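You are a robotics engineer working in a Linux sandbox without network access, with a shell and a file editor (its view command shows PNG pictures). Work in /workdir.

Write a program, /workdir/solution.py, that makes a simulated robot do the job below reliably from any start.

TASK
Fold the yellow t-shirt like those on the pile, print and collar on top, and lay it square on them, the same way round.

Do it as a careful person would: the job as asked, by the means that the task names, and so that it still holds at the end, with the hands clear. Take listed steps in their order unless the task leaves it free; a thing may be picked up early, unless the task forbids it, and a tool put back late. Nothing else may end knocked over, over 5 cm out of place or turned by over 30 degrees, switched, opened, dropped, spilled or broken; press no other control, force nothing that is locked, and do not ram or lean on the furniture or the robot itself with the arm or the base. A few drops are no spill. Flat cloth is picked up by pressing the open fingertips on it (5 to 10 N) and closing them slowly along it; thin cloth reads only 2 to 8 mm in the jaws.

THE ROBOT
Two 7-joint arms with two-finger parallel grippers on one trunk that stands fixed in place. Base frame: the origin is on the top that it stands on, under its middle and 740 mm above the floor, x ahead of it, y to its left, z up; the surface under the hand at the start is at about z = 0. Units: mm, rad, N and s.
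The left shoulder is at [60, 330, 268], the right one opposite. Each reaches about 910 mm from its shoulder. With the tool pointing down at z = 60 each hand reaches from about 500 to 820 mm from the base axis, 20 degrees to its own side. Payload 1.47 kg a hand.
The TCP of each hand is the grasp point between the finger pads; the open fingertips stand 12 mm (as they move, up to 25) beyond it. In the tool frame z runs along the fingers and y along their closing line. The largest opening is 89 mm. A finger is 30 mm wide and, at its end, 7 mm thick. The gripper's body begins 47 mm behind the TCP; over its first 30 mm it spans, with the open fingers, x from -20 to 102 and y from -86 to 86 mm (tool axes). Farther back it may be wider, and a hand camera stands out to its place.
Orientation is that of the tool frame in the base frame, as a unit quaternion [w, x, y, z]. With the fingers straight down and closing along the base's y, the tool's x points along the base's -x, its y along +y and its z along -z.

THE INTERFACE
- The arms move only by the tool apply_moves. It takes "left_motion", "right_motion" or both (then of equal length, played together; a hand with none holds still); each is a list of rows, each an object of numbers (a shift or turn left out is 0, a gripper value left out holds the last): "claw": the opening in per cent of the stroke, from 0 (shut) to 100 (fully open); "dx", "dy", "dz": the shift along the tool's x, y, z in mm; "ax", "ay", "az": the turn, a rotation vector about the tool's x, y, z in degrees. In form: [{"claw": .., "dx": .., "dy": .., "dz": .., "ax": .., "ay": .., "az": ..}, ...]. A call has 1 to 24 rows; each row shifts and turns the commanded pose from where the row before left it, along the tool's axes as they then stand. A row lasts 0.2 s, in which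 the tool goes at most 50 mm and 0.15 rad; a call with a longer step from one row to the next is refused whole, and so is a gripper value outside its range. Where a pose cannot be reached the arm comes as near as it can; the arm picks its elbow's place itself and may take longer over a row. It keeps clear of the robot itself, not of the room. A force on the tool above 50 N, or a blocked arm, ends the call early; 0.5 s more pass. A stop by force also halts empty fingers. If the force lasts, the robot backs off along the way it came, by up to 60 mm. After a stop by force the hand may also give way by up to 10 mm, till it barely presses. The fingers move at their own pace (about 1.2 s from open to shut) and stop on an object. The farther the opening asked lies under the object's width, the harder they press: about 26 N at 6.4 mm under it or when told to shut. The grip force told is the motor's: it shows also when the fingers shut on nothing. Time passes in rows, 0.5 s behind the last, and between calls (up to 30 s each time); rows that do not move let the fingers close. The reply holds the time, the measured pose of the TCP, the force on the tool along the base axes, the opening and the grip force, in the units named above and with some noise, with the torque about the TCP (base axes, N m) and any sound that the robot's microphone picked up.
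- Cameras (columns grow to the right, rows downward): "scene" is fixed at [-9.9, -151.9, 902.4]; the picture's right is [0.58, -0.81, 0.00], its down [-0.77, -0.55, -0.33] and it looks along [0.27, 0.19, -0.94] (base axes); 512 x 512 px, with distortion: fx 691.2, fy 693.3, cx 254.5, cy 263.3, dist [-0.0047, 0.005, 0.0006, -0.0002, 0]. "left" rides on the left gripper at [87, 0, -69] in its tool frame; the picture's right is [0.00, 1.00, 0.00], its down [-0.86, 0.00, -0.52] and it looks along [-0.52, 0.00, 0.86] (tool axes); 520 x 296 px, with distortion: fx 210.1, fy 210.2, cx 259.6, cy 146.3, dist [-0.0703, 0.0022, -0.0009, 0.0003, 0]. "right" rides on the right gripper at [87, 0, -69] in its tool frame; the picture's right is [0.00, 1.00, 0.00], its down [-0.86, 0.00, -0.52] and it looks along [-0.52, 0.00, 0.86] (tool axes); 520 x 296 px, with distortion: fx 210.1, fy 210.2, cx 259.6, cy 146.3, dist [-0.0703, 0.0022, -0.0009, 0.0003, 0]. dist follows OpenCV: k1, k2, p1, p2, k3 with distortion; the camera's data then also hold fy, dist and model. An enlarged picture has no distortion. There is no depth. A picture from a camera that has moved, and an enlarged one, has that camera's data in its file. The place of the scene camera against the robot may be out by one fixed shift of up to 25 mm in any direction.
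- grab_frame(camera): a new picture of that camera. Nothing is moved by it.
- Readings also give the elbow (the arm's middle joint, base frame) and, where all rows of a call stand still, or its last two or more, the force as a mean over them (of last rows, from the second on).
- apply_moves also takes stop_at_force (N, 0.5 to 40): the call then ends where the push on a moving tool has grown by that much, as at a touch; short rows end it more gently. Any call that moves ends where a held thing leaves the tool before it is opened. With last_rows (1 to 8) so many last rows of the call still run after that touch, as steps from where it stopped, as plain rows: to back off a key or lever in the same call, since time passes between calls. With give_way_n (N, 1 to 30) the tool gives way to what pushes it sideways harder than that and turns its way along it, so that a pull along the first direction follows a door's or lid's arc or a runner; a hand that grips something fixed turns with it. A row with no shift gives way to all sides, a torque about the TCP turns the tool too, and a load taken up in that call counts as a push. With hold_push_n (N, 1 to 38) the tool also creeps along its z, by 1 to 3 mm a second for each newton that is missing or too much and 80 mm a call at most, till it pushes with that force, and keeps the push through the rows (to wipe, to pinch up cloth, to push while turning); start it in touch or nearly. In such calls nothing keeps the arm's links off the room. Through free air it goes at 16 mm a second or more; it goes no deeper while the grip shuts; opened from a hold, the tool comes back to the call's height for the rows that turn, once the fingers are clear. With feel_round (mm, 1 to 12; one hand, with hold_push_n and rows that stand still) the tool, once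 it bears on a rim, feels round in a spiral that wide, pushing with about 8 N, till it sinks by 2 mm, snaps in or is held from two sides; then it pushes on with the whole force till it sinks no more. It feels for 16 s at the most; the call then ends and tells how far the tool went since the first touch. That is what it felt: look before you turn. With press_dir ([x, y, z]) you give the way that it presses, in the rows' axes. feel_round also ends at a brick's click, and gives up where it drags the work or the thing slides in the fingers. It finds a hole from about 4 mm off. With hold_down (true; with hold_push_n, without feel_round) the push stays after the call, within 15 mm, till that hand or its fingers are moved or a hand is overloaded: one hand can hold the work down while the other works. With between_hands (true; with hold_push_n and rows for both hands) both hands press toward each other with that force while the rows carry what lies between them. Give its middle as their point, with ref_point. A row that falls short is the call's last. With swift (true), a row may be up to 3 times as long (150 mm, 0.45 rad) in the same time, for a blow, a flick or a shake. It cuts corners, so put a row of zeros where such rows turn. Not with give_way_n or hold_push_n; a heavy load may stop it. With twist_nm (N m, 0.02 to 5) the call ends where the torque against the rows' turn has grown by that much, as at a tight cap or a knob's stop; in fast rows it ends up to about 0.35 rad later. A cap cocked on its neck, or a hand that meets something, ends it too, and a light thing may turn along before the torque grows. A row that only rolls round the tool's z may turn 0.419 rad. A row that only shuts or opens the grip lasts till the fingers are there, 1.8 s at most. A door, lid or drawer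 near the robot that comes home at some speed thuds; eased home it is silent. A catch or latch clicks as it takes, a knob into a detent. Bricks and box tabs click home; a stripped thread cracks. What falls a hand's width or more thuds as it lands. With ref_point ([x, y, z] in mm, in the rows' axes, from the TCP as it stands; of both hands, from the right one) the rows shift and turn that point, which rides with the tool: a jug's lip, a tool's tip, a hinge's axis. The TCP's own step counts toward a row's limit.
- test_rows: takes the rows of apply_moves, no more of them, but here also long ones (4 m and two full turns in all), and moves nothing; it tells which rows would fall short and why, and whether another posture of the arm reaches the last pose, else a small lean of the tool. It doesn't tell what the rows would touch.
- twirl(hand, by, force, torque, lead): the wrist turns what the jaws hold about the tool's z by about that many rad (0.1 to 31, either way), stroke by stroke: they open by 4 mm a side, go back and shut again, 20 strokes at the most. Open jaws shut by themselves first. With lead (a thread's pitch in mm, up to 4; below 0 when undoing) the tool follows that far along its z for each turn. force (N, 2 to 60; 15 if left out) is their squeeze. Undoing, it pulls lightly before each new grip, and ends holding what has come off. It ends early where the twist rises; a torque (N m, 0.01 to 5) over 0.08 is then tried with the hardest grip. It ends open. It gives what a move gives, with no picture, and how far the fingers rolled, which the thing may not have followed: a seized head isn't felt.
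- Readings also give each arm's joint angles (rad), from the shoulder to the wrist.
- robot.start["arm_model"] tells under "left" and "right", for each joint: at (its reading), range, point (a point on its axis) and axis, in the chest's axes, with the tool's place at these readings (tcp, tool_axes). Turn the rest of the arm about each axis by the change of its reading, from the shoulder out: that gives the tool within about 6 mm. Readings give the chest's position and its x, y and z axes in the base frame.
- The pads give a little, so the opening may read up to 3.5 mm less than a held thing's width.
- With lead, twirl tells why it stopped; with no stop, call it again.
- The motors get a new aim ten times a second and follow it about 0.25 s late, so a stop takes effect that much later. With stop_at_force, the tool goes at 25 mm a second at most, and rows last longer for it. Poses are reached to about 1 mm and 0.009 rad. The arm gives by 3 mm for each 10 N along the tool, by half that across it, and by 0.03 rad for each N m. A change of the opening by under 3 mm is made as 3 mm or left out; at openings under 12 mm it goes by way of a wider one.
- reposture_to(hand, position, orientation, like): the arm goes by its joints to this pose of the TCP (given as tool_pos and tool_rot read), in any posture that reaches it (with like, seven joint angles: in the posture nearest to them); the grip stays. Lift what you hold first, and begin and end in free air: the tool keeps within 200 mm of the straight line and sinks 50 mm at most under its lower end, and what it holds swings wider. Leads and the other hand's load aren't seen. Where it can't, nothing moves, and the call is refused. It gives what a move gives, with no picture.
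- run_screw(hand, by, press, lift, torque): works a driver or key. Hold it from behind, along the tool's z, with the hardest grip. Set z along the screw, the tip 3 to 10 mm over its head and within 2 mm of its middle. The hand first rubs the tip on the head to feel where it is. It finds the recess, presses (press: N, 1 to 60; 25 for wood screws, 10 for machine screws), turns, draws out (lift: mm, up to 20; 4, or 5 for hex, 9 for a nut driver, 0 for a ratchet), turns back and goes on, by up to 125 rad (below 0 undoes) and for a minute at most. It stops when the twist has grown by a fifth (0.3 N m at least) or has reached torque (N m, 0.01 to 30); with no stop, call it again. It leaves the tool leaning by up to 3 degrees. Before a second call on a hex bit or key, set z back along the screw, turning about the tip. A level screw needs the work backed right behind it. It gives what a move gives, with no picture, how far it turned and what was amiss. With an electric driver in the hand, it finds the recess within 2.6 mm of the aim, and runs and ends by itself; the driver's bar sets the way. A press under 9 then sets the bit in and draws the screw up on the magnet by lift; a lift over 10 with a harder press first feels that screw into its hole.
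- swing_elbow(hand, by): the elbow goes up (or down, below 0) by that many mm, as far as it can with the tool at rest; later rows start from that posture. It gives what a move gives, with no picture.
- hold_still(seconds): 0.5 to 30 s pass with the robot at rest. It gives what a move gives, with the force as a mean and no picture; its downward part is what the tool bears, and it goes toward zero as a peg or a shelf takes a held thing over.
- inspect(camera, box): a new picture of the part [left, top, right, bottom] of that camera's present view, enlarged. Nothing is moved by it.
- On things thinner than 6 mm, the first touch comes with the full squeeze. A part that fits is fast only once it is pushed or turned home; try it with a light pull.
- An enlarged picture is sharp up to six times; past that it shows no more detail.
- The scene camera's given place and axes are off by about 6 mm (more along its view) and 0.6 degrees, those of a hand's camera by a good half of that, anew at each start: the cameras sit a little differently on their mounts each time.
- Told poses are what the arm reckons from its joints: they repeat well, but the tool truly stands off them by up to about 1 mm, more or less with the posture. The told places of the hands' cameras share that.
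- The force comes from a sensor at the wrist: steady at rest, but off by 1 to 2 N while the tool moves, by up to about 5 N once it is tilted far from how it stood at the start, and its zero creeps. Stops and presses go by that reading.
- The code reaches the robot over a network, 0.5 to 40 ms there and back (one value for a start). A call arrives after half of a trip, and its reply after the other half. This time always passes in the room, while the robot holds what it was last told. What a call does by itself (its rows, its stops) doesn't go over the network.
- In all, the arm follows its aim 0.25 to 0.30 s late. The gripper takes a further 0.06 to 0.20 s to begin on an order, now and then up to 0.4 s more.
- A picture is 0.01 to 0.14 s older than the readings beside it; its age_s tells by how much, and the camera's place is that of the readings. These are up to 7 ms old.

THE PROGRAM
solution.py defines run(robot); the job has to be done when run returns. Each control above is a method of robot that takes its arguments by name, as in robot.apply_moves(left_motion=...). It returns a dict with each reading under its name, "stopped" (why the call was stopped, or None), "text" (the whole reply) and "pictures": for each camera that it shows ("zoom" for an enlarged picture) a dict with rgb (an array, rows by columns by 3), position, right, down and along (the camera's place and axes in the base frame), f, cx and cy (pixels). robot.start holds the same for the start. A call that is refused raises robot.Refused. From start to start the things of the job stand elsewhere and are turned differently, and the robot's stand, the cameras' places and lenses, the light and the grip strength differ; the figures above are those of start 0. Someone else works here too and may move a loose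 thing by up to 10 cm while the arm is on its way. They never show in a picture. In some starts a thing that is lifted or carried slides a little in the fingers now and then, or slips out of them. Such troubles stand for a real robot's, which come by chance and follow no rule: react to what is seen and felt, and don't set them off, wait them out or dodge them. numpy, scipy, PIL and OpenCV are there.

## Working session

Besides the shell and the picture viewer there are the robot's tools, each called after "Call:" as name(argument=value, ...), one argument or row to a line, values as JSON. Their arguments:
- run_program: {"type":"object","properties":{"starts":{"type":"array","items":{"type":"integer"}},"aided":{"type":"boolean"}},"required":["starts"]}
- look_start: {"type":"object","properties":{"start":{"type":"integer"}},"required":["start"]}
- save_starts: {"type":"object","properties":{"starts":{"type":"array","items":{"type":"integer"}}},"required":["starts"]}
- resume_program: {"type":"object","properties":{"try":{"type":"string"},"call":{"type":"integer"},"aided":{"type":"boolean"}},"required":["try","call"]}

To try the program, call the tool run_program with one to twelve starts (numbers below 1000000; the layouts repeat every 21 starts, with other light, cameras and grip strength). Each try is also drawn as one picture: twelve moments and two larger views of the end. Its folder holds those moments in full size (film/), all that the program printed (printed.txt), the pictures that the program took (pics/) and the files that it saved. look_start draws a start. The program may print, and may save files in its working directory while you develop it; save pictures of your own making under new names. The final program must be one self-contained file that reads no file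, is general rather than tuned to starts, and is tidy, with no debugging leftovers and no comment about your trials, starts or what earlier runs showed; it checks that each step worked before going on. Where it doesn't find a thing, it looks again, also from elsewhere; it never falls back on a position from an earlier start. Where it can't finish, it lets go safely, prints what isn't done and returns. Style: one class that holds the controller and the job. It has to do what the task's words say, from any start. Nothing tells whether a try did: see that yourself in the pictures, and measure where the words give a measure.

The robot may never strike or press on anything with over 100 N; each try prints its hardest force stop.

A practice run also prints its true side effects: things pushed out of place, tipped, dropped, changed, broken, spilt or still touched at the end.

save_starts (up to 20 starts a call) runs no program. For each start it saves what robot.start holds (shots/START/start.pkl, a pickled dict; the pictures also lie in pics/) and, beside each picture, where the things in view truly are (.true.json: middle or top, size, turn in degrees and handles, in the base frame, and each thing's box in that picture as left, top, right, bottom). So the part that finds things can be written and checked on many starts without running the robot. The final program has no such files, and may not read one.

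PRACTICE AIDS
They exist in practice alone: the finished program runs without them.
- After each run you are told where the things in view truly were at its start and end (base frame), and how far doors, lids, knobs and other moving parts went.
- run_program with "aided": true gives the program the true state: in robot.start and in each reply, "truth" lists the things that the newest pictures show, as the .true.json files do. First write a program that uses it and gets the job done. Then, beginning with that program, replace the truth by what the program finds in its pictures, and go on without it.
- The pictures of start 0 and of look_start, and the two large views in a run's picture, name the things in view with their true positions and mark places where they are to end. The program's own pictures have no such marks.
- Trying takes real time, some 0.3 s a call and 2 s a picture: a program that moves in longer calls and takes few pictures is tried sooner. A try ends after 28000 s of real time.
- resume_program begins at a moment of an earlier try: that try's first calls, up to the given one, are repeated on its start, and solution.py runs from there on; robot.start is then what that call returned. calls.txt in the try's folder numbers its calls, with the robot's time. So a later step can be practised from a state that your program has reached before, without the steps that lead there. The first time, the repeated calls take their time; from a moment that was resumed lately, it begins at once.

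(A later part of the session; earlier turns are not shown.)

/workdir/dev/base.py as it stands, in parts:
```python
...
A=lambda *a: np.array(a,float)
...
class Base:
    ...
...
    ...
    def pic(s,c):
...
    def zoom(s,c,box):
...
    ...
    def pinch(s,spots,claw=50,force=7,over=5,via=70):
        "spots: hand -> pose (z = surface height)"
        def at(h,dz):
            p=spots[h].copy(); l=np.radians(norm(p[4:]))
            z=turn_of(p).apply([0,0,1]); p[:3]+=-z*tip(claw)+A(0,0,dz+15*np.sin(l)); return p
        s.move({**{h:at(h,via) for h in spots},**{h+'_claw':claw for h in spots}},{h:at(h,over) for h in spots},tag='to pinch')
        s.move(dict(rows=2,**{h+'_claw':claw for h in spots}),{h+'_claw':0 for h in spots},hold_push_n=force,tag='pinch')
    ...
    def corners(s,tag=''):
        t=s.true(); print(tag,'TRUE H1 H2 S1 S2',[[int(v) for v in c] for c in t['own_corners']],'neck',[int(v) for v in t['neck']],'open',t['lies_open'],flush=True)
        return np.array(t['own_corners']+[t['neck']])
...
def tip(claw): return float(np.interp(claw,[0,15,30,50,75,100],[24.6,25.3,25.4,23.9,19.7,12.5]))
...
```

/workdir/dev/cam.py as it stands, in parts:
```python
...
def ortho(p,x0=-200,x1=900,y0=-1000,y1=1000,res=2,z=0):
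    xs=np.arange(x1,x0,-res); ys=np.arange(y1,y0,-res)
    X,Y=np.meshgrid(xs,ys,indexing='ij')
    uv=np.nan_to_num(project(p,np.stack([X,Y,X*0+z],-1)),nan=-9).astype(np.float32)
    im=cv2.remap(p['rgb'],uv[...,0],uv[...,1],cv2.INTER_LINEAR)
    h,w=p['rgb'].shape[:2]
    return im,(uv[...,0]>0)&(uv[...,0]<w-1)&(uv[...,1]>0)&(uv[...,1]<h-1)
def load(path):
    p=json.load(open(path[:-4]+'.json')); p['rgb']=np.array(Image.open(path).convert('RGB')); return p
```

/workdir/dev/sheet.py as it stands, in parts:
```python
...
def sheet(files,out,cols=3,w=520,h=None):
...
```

```bash
cd /workdir; cat > dev/last.sh <<'E'
cd /workdir; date; python3 dev/sheet.py last "${1:-pics/*}" ${2:-3} ${3:-520}; d=$(ls -d runs/* | tail -1); echo $d; cut -c1-220 $d/log.txt | tail -${4:-14}
E
bash dev/last.sh
```

```text
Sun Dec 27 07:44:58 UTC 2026
runs/011_start4
[4s t=59.4]  l:[261, 90, 250, -90, 0, 0] F[-0.1, 0.6, -0.4] o44.1 e41 r:[260, -195, 250, 90, 0, 0] F[-0.4, -0.5, 0.1] o88.5 e87
[10s t=61.8] to pinch l:[203, 82, 29, -95, 0, 0] F[-0.1, 0.3, 0.2] o44.1 e80 r:[176, -190, 29, 85, 0, 0] F[-0.1, 0.2, 0.2] o44.7 e122
[71s t=67.8] pinch l:[204, 80, 27, -95, 0, 0] F[0.5, -0.1, 6.8] o4.5 e81 r:[177, -190, 27, 85, 0, 0] F[-0.3, 1.0, 6.8] o3.9 e123
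[101s t=70.6]  l:[331, 65, 465, -90, -15, -9] F[-0.4, 0.2, -0.5] o3.9 e89 r:[327, -205, 469, 90, -15, 10] F[-0.1, -0.1, 0.0] o3.9 e192
[142s t=75.5]  l:[538, 68, 30, -90, -35, -5] F[-0.6, 0.0, 0.6] o3.9 e290 r:[539, -205, 35, 90, -35, 5] F[-0.2, -0.2, 0.0] o3.6 e330
[164s t=80.8]  l:[450, 300, 348, -30, 0, 1] F[0.3, 0.0, 0.2] o44.1 e59 r:[436, -67, 489, 0, 25, 0] F[0.0, 0.3, 0.0] o88.8 e137
```

View /workdir/tmp/a.png

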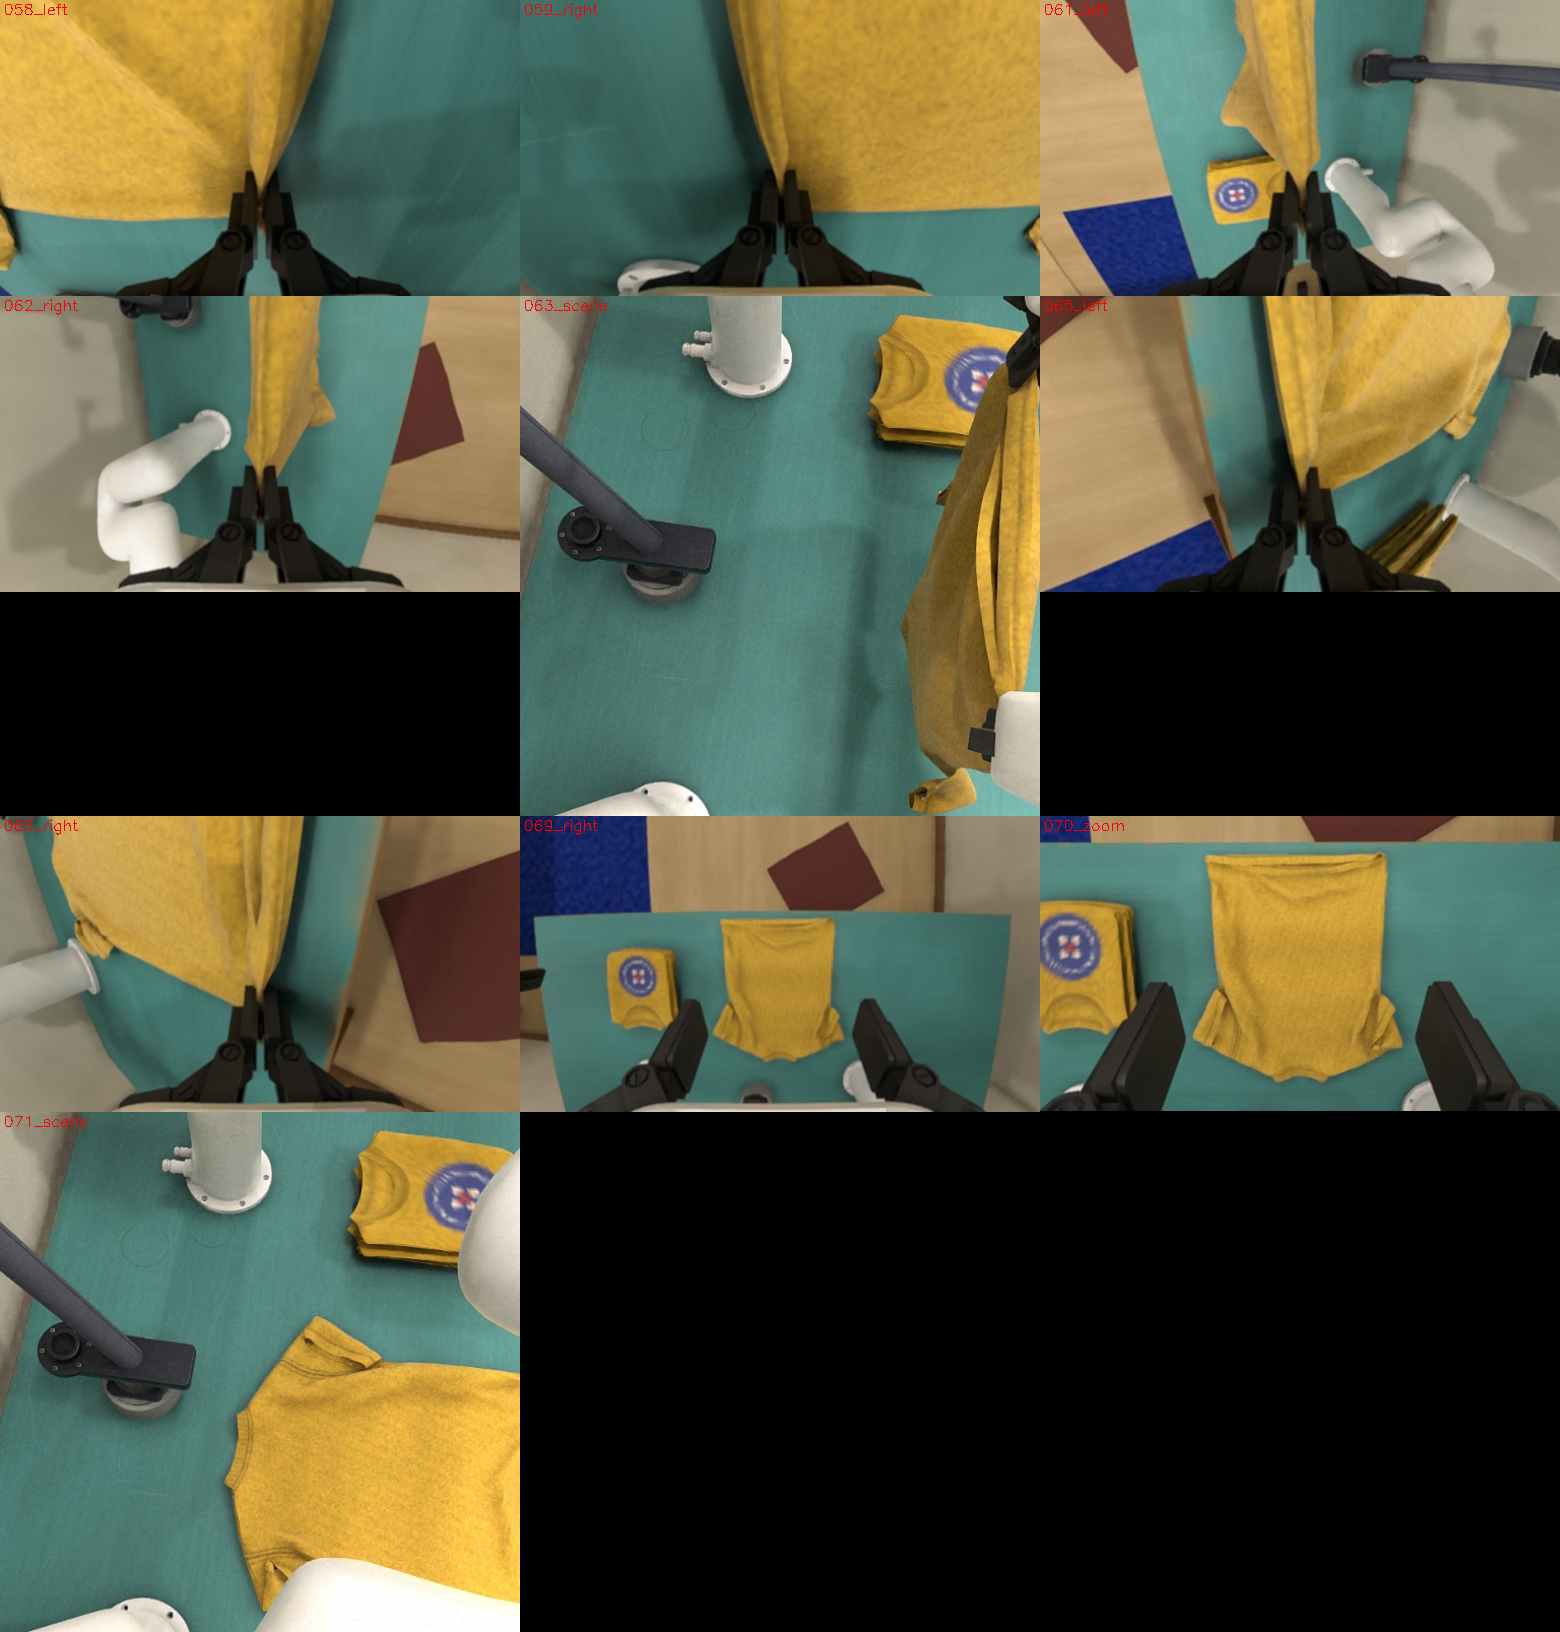

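```bash
cd /workdir; ls; ls runs; cat dev/base.py; cat dev/cam.py; cat dev/last.sh; cat solution.py
```

```text
dev
pics
runs
shots
solution.py
start0
tmp
002_start1
004_start0
005_start4
006_start0
006_start1
006_start10
006_start13
006_start14
006_start2
006_start3
006_start4
006_start5
006_start6
006_start7
006_start9
007_start4
008_start4
009_start4
010_start4
011_start4
import numpy as np, cv2, time, os
from scipy.spatial.transform import Rotation as Rot
from scipy import ndimage as ndi
from cam import project
HANDS=('left','right')
SHOULDER={'left':np.array([60.,330,268]),'right':np.array([60.,-330,268])}
OTHER={'left':'right','right':'left'}
FLIP=Rot.from_matrix(np.diag([1.,-1,-1]))
A=lambda *a: np.array(a,float)
def wrap(a,span=360): return (a+span/2)%span-span/2
def unit(deg): return np.array([np.cos(np.radians(deg)),np.sin(np.radians(deg))])
def heading(v): return np.degrees(np.arctan2(v[1],v[0]))
def norm(v): return float(np.linalg.norm(v))
def turn_of(pose):
    "pose = x,y,z,yaw,leanx,leany"
    return Rot.from_rotvec([pose[5],-pose[4],0],degrees=True)*Rot.from_euler('z',pose[3],degrees=True)*FLIP
def P(xy,z,yaw=0,lean=(0,0)): return A(xy[0],xy[1],z,yaw,lean[0],lean[1])
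X0,X1,Y0,Y1=-200,800,-1000,1100
class Base:
    def __init__(s,robot):
        s.robot=robot; s.t0=time.time(); s.truth=robot.start.get('truth'); s.n=0
        s.now=robot.start
        if 'left_tool_pos' not in s.now: s.now=robot.hold_still(seconds=.5)
        s.aim={h:s.measured(h) for h in HANDS}
        import pickle
        s.model=robot.start.get('arm_model') or pickle.load(open('/workdir/shots/4/start.pkl','rb'))['arm_model']
    def radial(s,h,p): return heading(np.asarray(p[:2])-SHOULDER[h][:2])
    def measured(s,h):
        p=np.array(s.now[h+'_tool_pos']); q=s.now[h+'_tool_rot']; R=Rot.from_quat([*q[1:],q[0]])
        z=R.apply([0,0,1]); lean=z[:2]/max(norm(z[:2]),1e-9)*np.degrees(np.arccos(np.clip(-z[2],-1,1)))
        yaw=heading((Rot.from_rotvec([lean[1],-lean[0],0],degrees=True).inv()*R).apply([1,0,0]))
        j7=np.degrees(s.now[h+'_joint angles'][6]); near=s.radial(h,p)+(j7 if h=='left' else -j7)
        return A(*p,near+wrap(yaw-near),*lean)
    def log(s,tag=''):
        q=s.now
        with open('log.txt','a') as f: print(f"[{time.time()-s.t0:.0f}s t={q['t']}] {tag}",*[f"{h[0]}:{np.round(s.measured(h)).astype(int).tolist()} F{q[h+'_wrist_force']} o{q[h+'_opening']} e{q[h+'_elbow'][0]:.0f}" for h in HANDS],file=f)
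        extra=[l for l in q['text'].split('\n') if not l.startswith(('left_','right_','chest','t:')) and 'joints allow' not in l and 'as much as was asked' not in l]
        if extra: print('     ',extra)
    def move(s,*legs,tag='',**kw):
        """leg: dict(left=pose,right=pose,step=mm,rows=n,left_claw=,right_claw=)"""
        hands=[h for h in HANDS if any(h in l or h+'_claw' in l for l in legs)]
        rows={h:[] for h in hands}; at={h:s.aim[h].copy() for h in hands}; ends=[]
        fast=3 if kw.get('swift') else 1
        for l in legs:
            to={h:np.array(l.get(h,at[h]),float) for h in hands}
            n=l.get('rows',1)
            for h in hands:
                d=to[h]-at[h]
                ang=sum((turn_of(at[h]+d*k/4).inv()*turn_of(at[h]+d*(k+1)/4)).magnitude() for k in range(4))
                n=max(n,int(np.ceil(max(norm(d[:3])/l.get('step',48),ang/(.14*fast))-1e-6)))
            for k in range(n):
                for h in hands:
                    a=at[h]+(to[h]-at[h])*k/n; b=at[h]+(to[h]-at[h])*(k+1)/n
                    Ra=turn_of(a).inv()
                    row=dict(zip(('dx','dy','dz','ax','ay','az'),map(float,[*Ra.apply(b[:3]-a[:3]),*(Ra*turn_of(b)).as_rotvec(degrees=True)])))
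                    if h+'_claw' in l: row['claw']=float(l[h+'_claw'])
                    rows[h].append(row)
                ends.append({h:at[h]+(to[h]-at[h])*(k+1)/n for h in hands})
            at=to
        for h in hands:
            q=np.array(s.now[h+'_joint angles']); worst=1e9; lim=1e9
            for e in ends:
                q,pts,err=follow(s.model[h],q,e[h]); worst=min(worst,pts[3,0]); lim=min(lim,np.min(np.minimum(q-RANGE[:,0],RANGE[:,1]-q)))
                if err>3: print('UNREACH',h,np.round(e[h]),err); break
            if worst<-60 or lim<.05: print('GUARD',tag,h,worst,lim)
            if worst<-90: raise RuntimeError('elbow')
        ok=True
        for i in range(0,len(ends),24):
            before=s.now
            s.now=s.robot.apply_moves(**{h+'_motion':rows[h][i:i+24] for h in hands},**kw); s.log(tag)
            import pickle
            with open('moves.pkl','ab') as f: pickle.dump(({k:v for k,v in before.items() if k not in('pictures','truth')},ends[i:i+24],{k:v for k,v in s.now.items() if k not in('pictures','truth')}),f)
            last=ends[min(i+24,len(ends))-1]
            for h in hands:
                m=s.measured(h)
                short='out of reach' in s.now['text'] and norm(m[:3]-last[h][:3])>4
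                s.aim[h]=m if s.now['stopped'] or short or 'hold_push_n' in kw else last[h]
                ok&=not short
            if s.now['stopped']: return False
        return ok
    def pic(s,c):
        r=s.robot.grab_frame(camera=c); s.truth=r.get('truth',s.truth); return r['pictures'][c]
    def zoom(s,c,box):
        r=s.robot.inspect(camera=c,box=[int(b) for b in box]); s.truth=r.get('truth',s.truth); return r['pictures']['zoom']
    def true(s,name='yellow t-shirt'):
        return [t for t in s.truth if t['name']==name][0]
    def pinch(s,spots,claw=50,force=7,over=5,via=70):
        "spots: hand -> pose (z = surface height)"
        def at(h,dz):
            p=spots[h].copy(); l=np.radians(norm(p[4:]))
            z=turn_of(p).apply([0,0,1]); p[:3]+=-z*tip(claw)+A(0,0,dz+15*np.sin(l)); return p
        s.move({**{h:at(h,via) for h in spots},**{h+'_claw':claw for h in spots}},{h:at(h,over) for h in spots},tag='to pinch')
        s.move(dict(rows=2,**{h+'_claw':claw for h in spots}),{h+'_claw':0 for h in spots},hold_push_n=force,tag='pinch')
    def up(s,h,dz): return s.aim[h]+A(0,0,dz,0,0,0)
    def corners(s,tag=''):
        t=s.true(); print(tag,'TRUE H1 H2 S1 S2',[[int(v) for v in c] for c in t['own_corners']],'neck',[int(v) for v in t['neck']],'open',t['lies_open'],flush=True)
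        return np.array(t['own_corners']+[t['neck']])
def wrist_of(pose):
    R=turn_of(pose); return pose[:3]-R.apply([76,0,247])
def arm_state(h,pose):
    "distance shoulder-wrist, elbow x"
    w=wrist_of(pose)-SHOULDER[h]; D=norm(w); r=norm(w[:2])
    a=np.arccos(np.clip((297.7**2+D*D-351.2**2)/(2*297.7*D),-1,1))+np.arctan2(w[2],r)
    return D,60+297.7*np.cos(a)*w[0]/r
def tip(claw): return float(np.interp(claw,[0,15,30,50,75,100],[24.6,25.3,25.4,23.9,19.7,12.5]))
def arm_state(h,pose):
    "distance shoulder-wrist, rearmost elbow x"
    z=turn_of(pose).apply([0,0,1]); hub=pose[:3]-247*z-SHOULDER[h]
    out=A(*unit(heading(hub)),0); u=out*abs(z[2])+A(0,0,1)*(z@out); u=u-z*(u@z)+1e-6*A(0,0,1)
    w=hub-76*u/norm(u); D=norm(w); a=w/D
    c=np.clip((297.7**2+D*D-351.2**2)/(2*297.7*D),-1,1); up=A(0,0,1)-a*a[2]; up/=norm(up); side=np.cross(a,up)
    t=np.radians([-50,-25,0,25,50])
    return D,60+297.7*np.min(c*a[0]+np.sqrt(1-c*c)*(np.cos(t)*up[0]+np.sin(t)*side[0]))
def reach(h,xy,z,yaw=None,least=0):
    r=heading(A(*xy[:2])-SHOULDER[h][:2]); yaw=r if yaw is None else r+wrap(yaw-r)
    for l in range(least,95,3):
        p=P(xy,z,yaw,unit(r)*l)
        if arm_state(h,p)[0]<630: break
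    return p

RANGE=np.array([[-3.05433, 3.05433], [-2.02458, 2.05949], [-3.05433, 3.05433], [-0.05236, 3.15905], [-3.05433, 3.05433], [-1.65806, 3.10669], [-3.05433, 3.05433]])
def forward(m,q):
    if '_p' not in m:
        m['_p']=np.array(m['point'])+[0,0,268]; a=np.array(m['axis']); m['_a']=a/np.linalg.norm(a,axis=1)[:,None]
    turns=Rot.from_rotvec(m['_a']*(q-m['at'])[:,None]).as_matrix()
    R=np.eye(3); t=np.zeros(3); pts=np.empty((8,3)); axs=np.empty((7,3))
    for i in range(7):
        pts[i]=R@m['_p'][i]+t; axs[i]=R@m['_a'][i]; R=R@turns[i]; t=pts[i]-R@m['_p'][i]
    pts[7]=R@(np.array(m['tcp'])+[0,0,268])+t
    return pts,axs,R@np.array(m['tool_axes']).T
def follow(m,q,pose):
    want=turn_of(pose).as_matrix()
    for it in range(4):
        pts,axs,T=forward(m,q); E=want@T.T
        err=np.r_[(pose[:3]-pts[7])/300,(E[2,1]-E[1,2])/2,(E[0,2]-E[2,0])/2,(E[1,0]-E[0,1])/2]
        if it==3 or norm(err)<.002: break
        J=np.vstack([np.cross(axs,pts[7]-pts[:7]).T/300,axs.T])
        q=q+np.clip(J.T@np.linalg.solve(J@J.T+1e-4*np.eye(6),err),-.3,.3)
    return q,pts,norm(err)*300
import numpy as np, cv2, json
from PIL import Image
def project(p,P):
    d=np.asarray(P,float)-np.asarray(p['position'])
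    z=d@np.asarray(p['along']); zz=np.where(z>1,z,np.nan)
    x=d@np.asarray(p['right'])/zz; y=d@np.asarray(p['down'])/zz
    if 'dist' in p:
        k1,k2,p1,p2,k3=p['dist']; r=x*x+y*y; g=1+k1*r+k2*r*r+k3*r**3
        g=np.where(r<4,g,np.nan)
        x,y=x*g+2*p1*x*y+p2*(r+2*x*x), y*g+p1*(r+2*y*y)+2*p2*x*y
    return np.stack([p['cx']+p['f']*x,p['cy']+p.get('fy',p['f'])*y],-1)
def ortho(p,x0=-200,x1=900,y0=-1000,y1=1000,res=2,z=0):
    xs=np.arange(x1,x0,-res); ys=np.arange(y1,y0,-res)
    X,Y=np.meshgrid(xs,ys,indexing='ij')
    uv=np.nan_to_num(project(p,np.stack([X,Y,X*0+z],-1)),nan=-9).astype(np.float32)
    im=cv2.remap(p['rgb'],uv[...,0],uv[...,1],cv2.INTER_LINEAR)
    h,w=p['rgb'].shape[:2]
    return im,(uv[...,0]>0)&(uv[...,0]<w-1)&(uv[...,1]>0)&(uv[...,1]<h-1)
def load(path):
    p=json.load(open(path[:-4]+'.json')); p['rgb']=np.array(Image.open(path).convert('RGB')); return p
cd /workdir; date; python3 dev/sheet.py last "${1:-pics/*}" ${2:-3} ${3:-520}; d=$(ls -d runs/* | tail -1); echo $d; cut -c1-220 $d/log.txt | tail -${4:-14}
import sys; sys.path.insert(0,'/workdir/dev')
from base import *
def run(robot):
    j=Base(robot)
    j.move(dict(left=P((260,90),250,-90),right=P((260,-195),250,90)))
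    j.pinch(dict(left=P((202,82),0,-95),right=P((176,-190),0,85)),claw=50)
    j.pic('left'); j.pic('right')
    def both(x,z,l,w=136): return dict(left=P((x,-70+w),z,-90,(l[0],-l[1])),right=P((x,-70-w),z,90,(l[0],l[1])))
    j.move(dict(left=j.up('left',60),right=j.up('right',60)),both(330,470,(-15,10)))
    j.pic('left'); j.pic('right'); j.pic('scene'); j.corners()
    j.move(both(150,440,(-35,5)),both(150,400,(-35,5)),dict(both(540,35,(-35,5)),step=35))
    j.pic('left'); j.pic('right'); j.corners()
    j.move(dict(left_claw=50,right_claw=50,rows=4),both(580,110,(-30,5)),
        dict(left=P((450,300),350,-30,(0,0)),right=P((440,-70),490,0,(25,0)),right_claw=100))
    j.pic('right'); j.zoom('right',[140,80,380,260]);j.pic('scene'); j.corners()
```

```bash
cd /workdir; cat runs/011_start4/calls.txt | cut -c1-150; ls runs/011_start4 runs/011_start4/pics; cat dev/sheet.py
```

```text
1 5.2 s apply_moves
2 5.2 s grab_frame
3 5.3 s grab_frame
4 8.7 s apply_moves
5 8.7 s grab_frame
6 10.3 s apply_moves
7 11.5 s apply_moves
8 13.2 s apply_moves
9 13.2 s grab_frame
10 17.6 s apply_moves
11 17.6 s grab_frame
12 17.6 s grab_frame
13 17.6 s grab_frame
14 19.1 s hold_still
15 20.7 s apply_moves
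16 20.7 s grab_frame
17 22.3 s apply_moves
18 22.4 s grab_frame
19 23.5 s apply_moves
20 23.6 s grab_frame
21 26.3 s apply_moves
22 26.3 s grab_frame
23 31.4 s apply_moves
24 31.4 s grab_frame
25 31.4 s grab_frame
26 31.4 s grab_frame
27 34.9 s apply_moves
28 34.9 s grab_frame
29 41.4 s apply_moves
30 41.4 s grab_frame
31 43.6 s apply_moves
32 44.8 s apply_moves
33 46.8 s apply_moves
34 50.5 s apply_moves
35 50.6 s grab_frame
36 50.6 s grab_frame
37 56.4 s apply_moves
38 59.4 s apply_moves
39 61.8 s apply_moves
40 67.8 s apply_moves
41 67.8 s grab_frame
42 67.8 s grab_frame
43 70.6 s apply_moves
44 70.6 s grab_frame
45 70.6 s grab_frame
46 70.7 s grab_frame
47 75.5 s apply_moves
48 75.5 s grab_frame
49 75.5 s grab_frame
50 80.8 s apply_moves
51 80.8 s grab_frame
52 80.9 s inspect
53 80.9 s grab_frame
runs/011_start4:
calls.txt
film
film.png
log.txt
moves.pkl
pics
printed.txt
solution.py

runs/011_start4/pics:
058_left.json
058_left.png
059_right.json
059_right.png
061_left.json
061_left.png
062_right.json
062_right.png
063_scene.json
063_scene.png
065_left.json
065_left.png
066_right.json
066_right.png
069_right.json
069_right.png
070_zoom.json
070_zoom.png
071_scene.json
071_scene.png
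import sys,glob,cv2,numpy as np,os
from PIL import Image
def sheet(files,out,cols=3,w=520,h=None):
    ims=[]
    for f in files:
        im=np.array(Image.open(f).convert('RGB')) if isinstance(f,str) else f
        s=w/im.shape[1]
        if h: s=min(s,h/im.shape[0])
        im=cv2.resize(im,None,fx=s,fy=s,interpolation=cv2.INTER_AREA)
        if isinstance(f,str): cv2.putText(im,os.path.basename(f)[:-4],(3,14),0,.5,(255,0,0),1)
        ims.append(im)
    rows=[]
    for i in range(0,len(ims),cols):
        r=ims[i:i+cols]; H=max(a.shape[0] for a in r); row=np.zeros((H,w*cols,3),np.uint8)
        for k,a in enumerate(r): row[:a.shape[0],k*w:k*w+min(w,a.shape[1])]=a[:,:w]
        rows.append(row)
    Image.fromarray(np.vstack(rows)).save(out)
if __name__=='__main__':
    run=sorted(glob.glob('/workdir/runs/*'))[-1] if sys.argv[1]=='last' else glob.glob('/workdir/runs/%s_*'%sys.argv[1])[0]
    pat=sys.argv[2] if len(sys.argv)>2 else 'pics/*'
    fs=[f for f in sorted(glob.glob(run+'/'+pat)) if f.endswith(('.png','.jpg')) and not os.path.basename(f).startswith('000_')]
    sheet(fs,'/workdir/tmp/a.png',int(sys.argv[3]) if len(sys.argv)>3 else 3,int(sys.argv[4]) if len(sys.argv)>4 else 520)
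```

View /workdir/runs/011_start4/film.png

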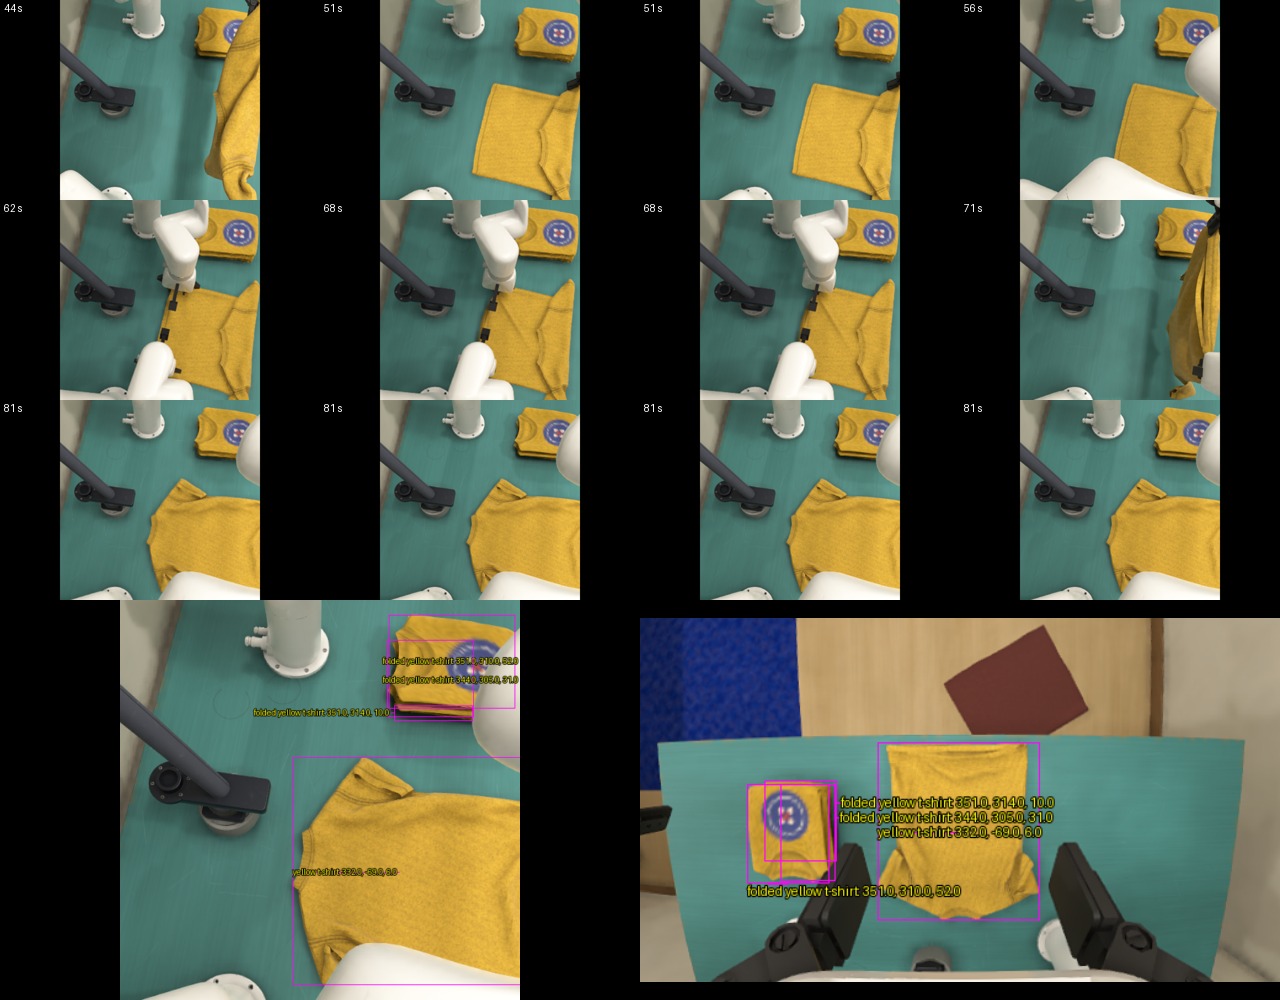

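View /workdir/runs/011_start4/pics/070_zoom.png

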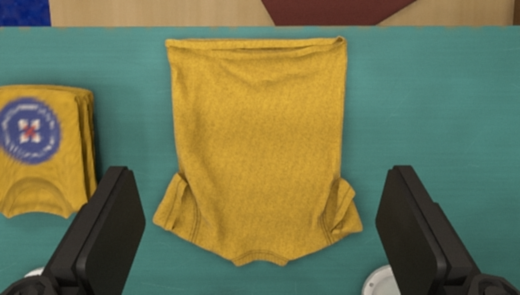

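```bash
cd /workdir; cat > dev/grid.py <<'E'
import sys; sys.path.insert(0,'/workdir/dev')
import numpy as np, cv2, glob
from cam import *
from PIL import Image
def grid(p,x0,x1,y0,y1,res=1,z=3):
    im,ok=ortho(p,x0,x1,y0,y1,res,z); im=im.copy()
    for x in range(int(np.ceil(x0/50))*50,x1,50):
        r=int((x1-x)/res); im[r:r+1,::4]=255
        if x%100==0: cv2.putText(im,str(x),(2,r-2),0,.4,(255,255,255),1)
    for y in range(int(np.ceil(y0/50))*50,y1,50):
        c=int((y1-y)/res); im[::4,c:c+1]=255
        if y%100==0: cv2.putText(im,str(y),(c+2,10),0,.4,(255,255,255),1)
    return im
if __name__=='__main__':
    run=sorted(glob.glob('/workdir/runs/*'))[-1] if sys.argv[1]=='last' else glob.glob('/workdir/runs/%s_*'%sys.argv[1])[0]
    box=[int(v) for v in sys.argv[3:7]]; z=float(sys.argv[7]) if len(sys.argv)>7 else 3
    fs=sorted(glob.glob(run+'/pics/'+sys.argv[2]+'.png'))
    ims=[grid(load(f),*box,1,z) for f in fs]
    cols=max(1,1600//ims[0].shape[1])
    while len(ims)>cols and len(ims)%cols: ims.append(ims[0]*0)
    Image.fromarray(np.vstack([np.hstack(ims[i:i+cols]) for i in range(0,len(ims),cols)])).save('/workdir/tmp/a.png')
E
python3 dev/grid.py 011 '070*' 50 600 -350 450; cat runs/011_start4/log.txt | cut -c1-230; cat runs/011_start4/pics/070_zoom.json
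```

```text
[4s t=59.4]  l:[261, 90, 250, -90, 0, 0] F[-0.1, 0.6, -0.4] o44.1 e41 r:[260, -195, 250, 90, 0, 0] F[-0.4, -0.5, 0.1] o88.5 e87
[10s t=61.8] to pinch l:[203, 82, 29, -95, 0, 0] F[-0.1, 0.3, 0.2] o44.1 e80 r:[176, -190, 29, 85, 0, 0] F[-0.1, 0.2, 0.2] o44.7 e122
[71s t=67.8] pinch l:[204, 80, 27, -95, 0, 0] F[0.5, -0.1, 6.8] o4.5 e81 r:[177, -190, 27, 85, 0, 0] F[-0.3, 1.0, 6.8] o3.9 e123
[101s t=70.6]  l:[331, 65, 465, -90, -15, -9] F[-0.4, 0.2, -0.5] o3.9 e89 r:[327, -205, 469, 90, -15, 10] F[-0.1, -0.1, 0.0] o3.9 e192
[142s t=75.5]  l:[538, 68, 30, -90, -35, -5] F[-0.6, 0.0, 0.6] o3.9 e290 r:[539, -205, 35, 90, -35, 5] F[-0.2, -0.2, 0.0] o3.6 e330
[164s t=80.8]  l:[450, 300, 348, -30, 0, 1] F[0.3, 0.0, 0.2] o44.1 e59 r:[436, -67, 489, 0, 25, 0] F[0.0, 0.3, 0.0] o88.8 e137
{"position": [485.5, -65.8, 587.1], "right": [0.0026, -1.0, 0.0064], "down": [-0.9945, -0.0018, 0.1048], "along": [-0.1048, -0.0067, -0.9945], "f": 330.2, "cx": 259.4, "cy": 107.4, "age_s": 0.041}
```

View /workdir/tmp/a.png

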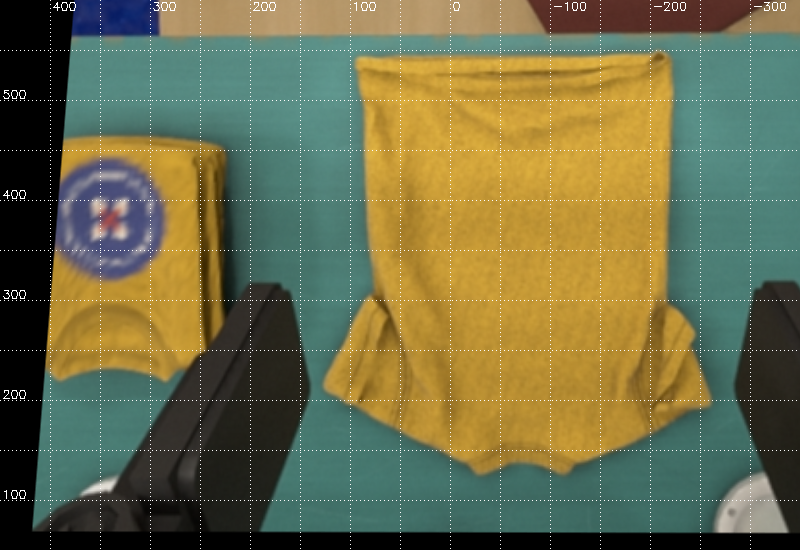

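```bash
cd /workdir; cat > solution.py <<'E'
import sys; sys.path.insert(0,'/workdir/dev')
from base import *
def at(xy,z,yaw,lean,claw=0):
    p=P(xy,z,yaw,lean); p[:3]-=turn_of(p).apply([0,0,1])*tip(claw); return p
def fold(j,h,a,b,yaw,claw,lean=40,zb=22):
    a=A(*a); b=A(*b); d=b-a; L=norm(d); u=d/L
    j.pinch({h:P(a,0,yaw)},claw=claw,via=60,over=5)
    j.move({h:at(a+d*.15,L*.3,yaw,-u*lean*.2),'step':30},{h:at(a+d*.5,L*.42+5,yaw,-u*lean*.6),'step':30},{h:at(a+d*.85,L*.2+zb*.6,yaw,-u*lean),'step':30},{h:at(b,zb,yaw,-u*lean),'step':20},tag='fold')
    j.pic(h)
    j.move({h+'_claw':30,'rows':3},{h:at(b+u*25,zb+25,yaw,-u*lean)},{h:at(b,150,yaw,(0,0))},tag='let go')
def look(j,h):
    j.move({h:P((440,-70),490,0,(25,0)),h+'_claw':100,OTHER[h]:P((400,330 if h=='right' else -400),300,0)}); j.zoom(h,[140,80,380,260])
def run(robot):
    j=Base(robot)
    j.move(dict(left=P((300,120),200,0),right=P((440,-300),400,0,(20,0))))
    fold(j,'left',(212,104),(228,-92),0,35); j.pic('scene'); j.zoom('right',[60,60,360,260])
    fold(j,'left',(522,74),(522,-20),0,35)
    look(j,'right')
    j.move(dict(right=P((300,-238),200,90)))
    fold(j,'right',(207,-238),(228,-42),90,35); j.pic('scene')
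    fold(j,'right',(520,-204),(520,-118),90,35)
    look(j,'right'); j.corners()
E
```

```text
(no output)
```

Call:
resume_program(
  try="011_start4",
  call=53,
  aided=true,
)

```text
start 4: the program ran to its end; ended at 140 s after 29 calls; force stops 0; side effects: none; picture: runs/012_start4/film.png
truly, at the start (base frame, mm): yellow t-shirt middle [306.0, -7.0, 26.0], its own corners (two of the hem, then the upper outer ends) [[288.0, -4.0, 1.0], [331.0, -55.0, 1.0], [358.0, -87.0, 5.0], [229.0, 54.0, 1.0]], the middle of its top edge [326.0, -121.0, 1.0], 24% lying open; folded yellow t-shirt middle [351.0, 310.0, 52.0], turned 89.0 degrees; folded yellow t-shirt middle [344.0, 305.0, 31.0], turned 90.0 degrees; folded yellow t-shirt middle [351.0, 314.0, 10.0], turned 88.0 degrees
truly, at the end (base frame, mm): yellow t-shirt middle [336.0, -74.0, 10.0], its own corners (two of the hem, then the upper outer ends) [[554.0, 3.0, 14.0], [535.0, -114.0, 4.0], [237.0, -68.0, 38.0], [224.0, -102.0, 10.0]], the middle of its top edge [135.0, -70.0, 2.0], 54% lying open; folded yellow t-shirt middle [351.0, 310.0, 52.0], turned 89.0 degrees; folded yellow t-shirt middle [344.0, 305.0, 31.0], turned 90.0 degrees; folded yellow t-shirt middle [351.0, 314.0, 10.0], turned 88.0 degrees
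UNREACH left [522. -61.  66.   0.   0.  40.] 8.769578083761196
GUARD to pinch right 34.95288768449854 -0.011004609198004278
      ["right hand out of reach, approached as far as the arm can: row 6 (row 6: the arm would meet the robot's body; short by 12.0 mm and 0.0 rad)"]
GUARD pinch right 44.45088259805647 0.003668480029215271
GUARD fold right 111.9860157561625 -0.14263491519571048
      ['right hand out of reach, approached as far as the arm can: row 9 (row 9: joint 1 at its end (1 is at the shoulder); short by 4.0 mm and 0.017 rad)']
GUARD let go right 330.18102696381106 -0.2114316876284752
      ['right hand out of reach, approached as far as the arm can: row 4 (row 4: joint 1 at its end (1 is at the shoulder); short by 28.0 mm and 0.017 rad)']
GUARD fold right 279.17570951972016 0.039281170078851346
GUARD let go right 311.4275569072713 -0.04496181727306725
      ['right hand out of reach, approached as far as the arm can: row 4 (row 4: joint 1 at its end (1 is at the shoulder); short by 9.0 mm and 0.0 rad)']
GUARD  right 295.2764327019591 0.04757580823456342
 TRUE H1 H2 S1 S2 [[554, 3, 14], [535, -114, 4], [237, -68, 38], [224, -102, 10]] neck [135, -70, 2] open 0.54
```

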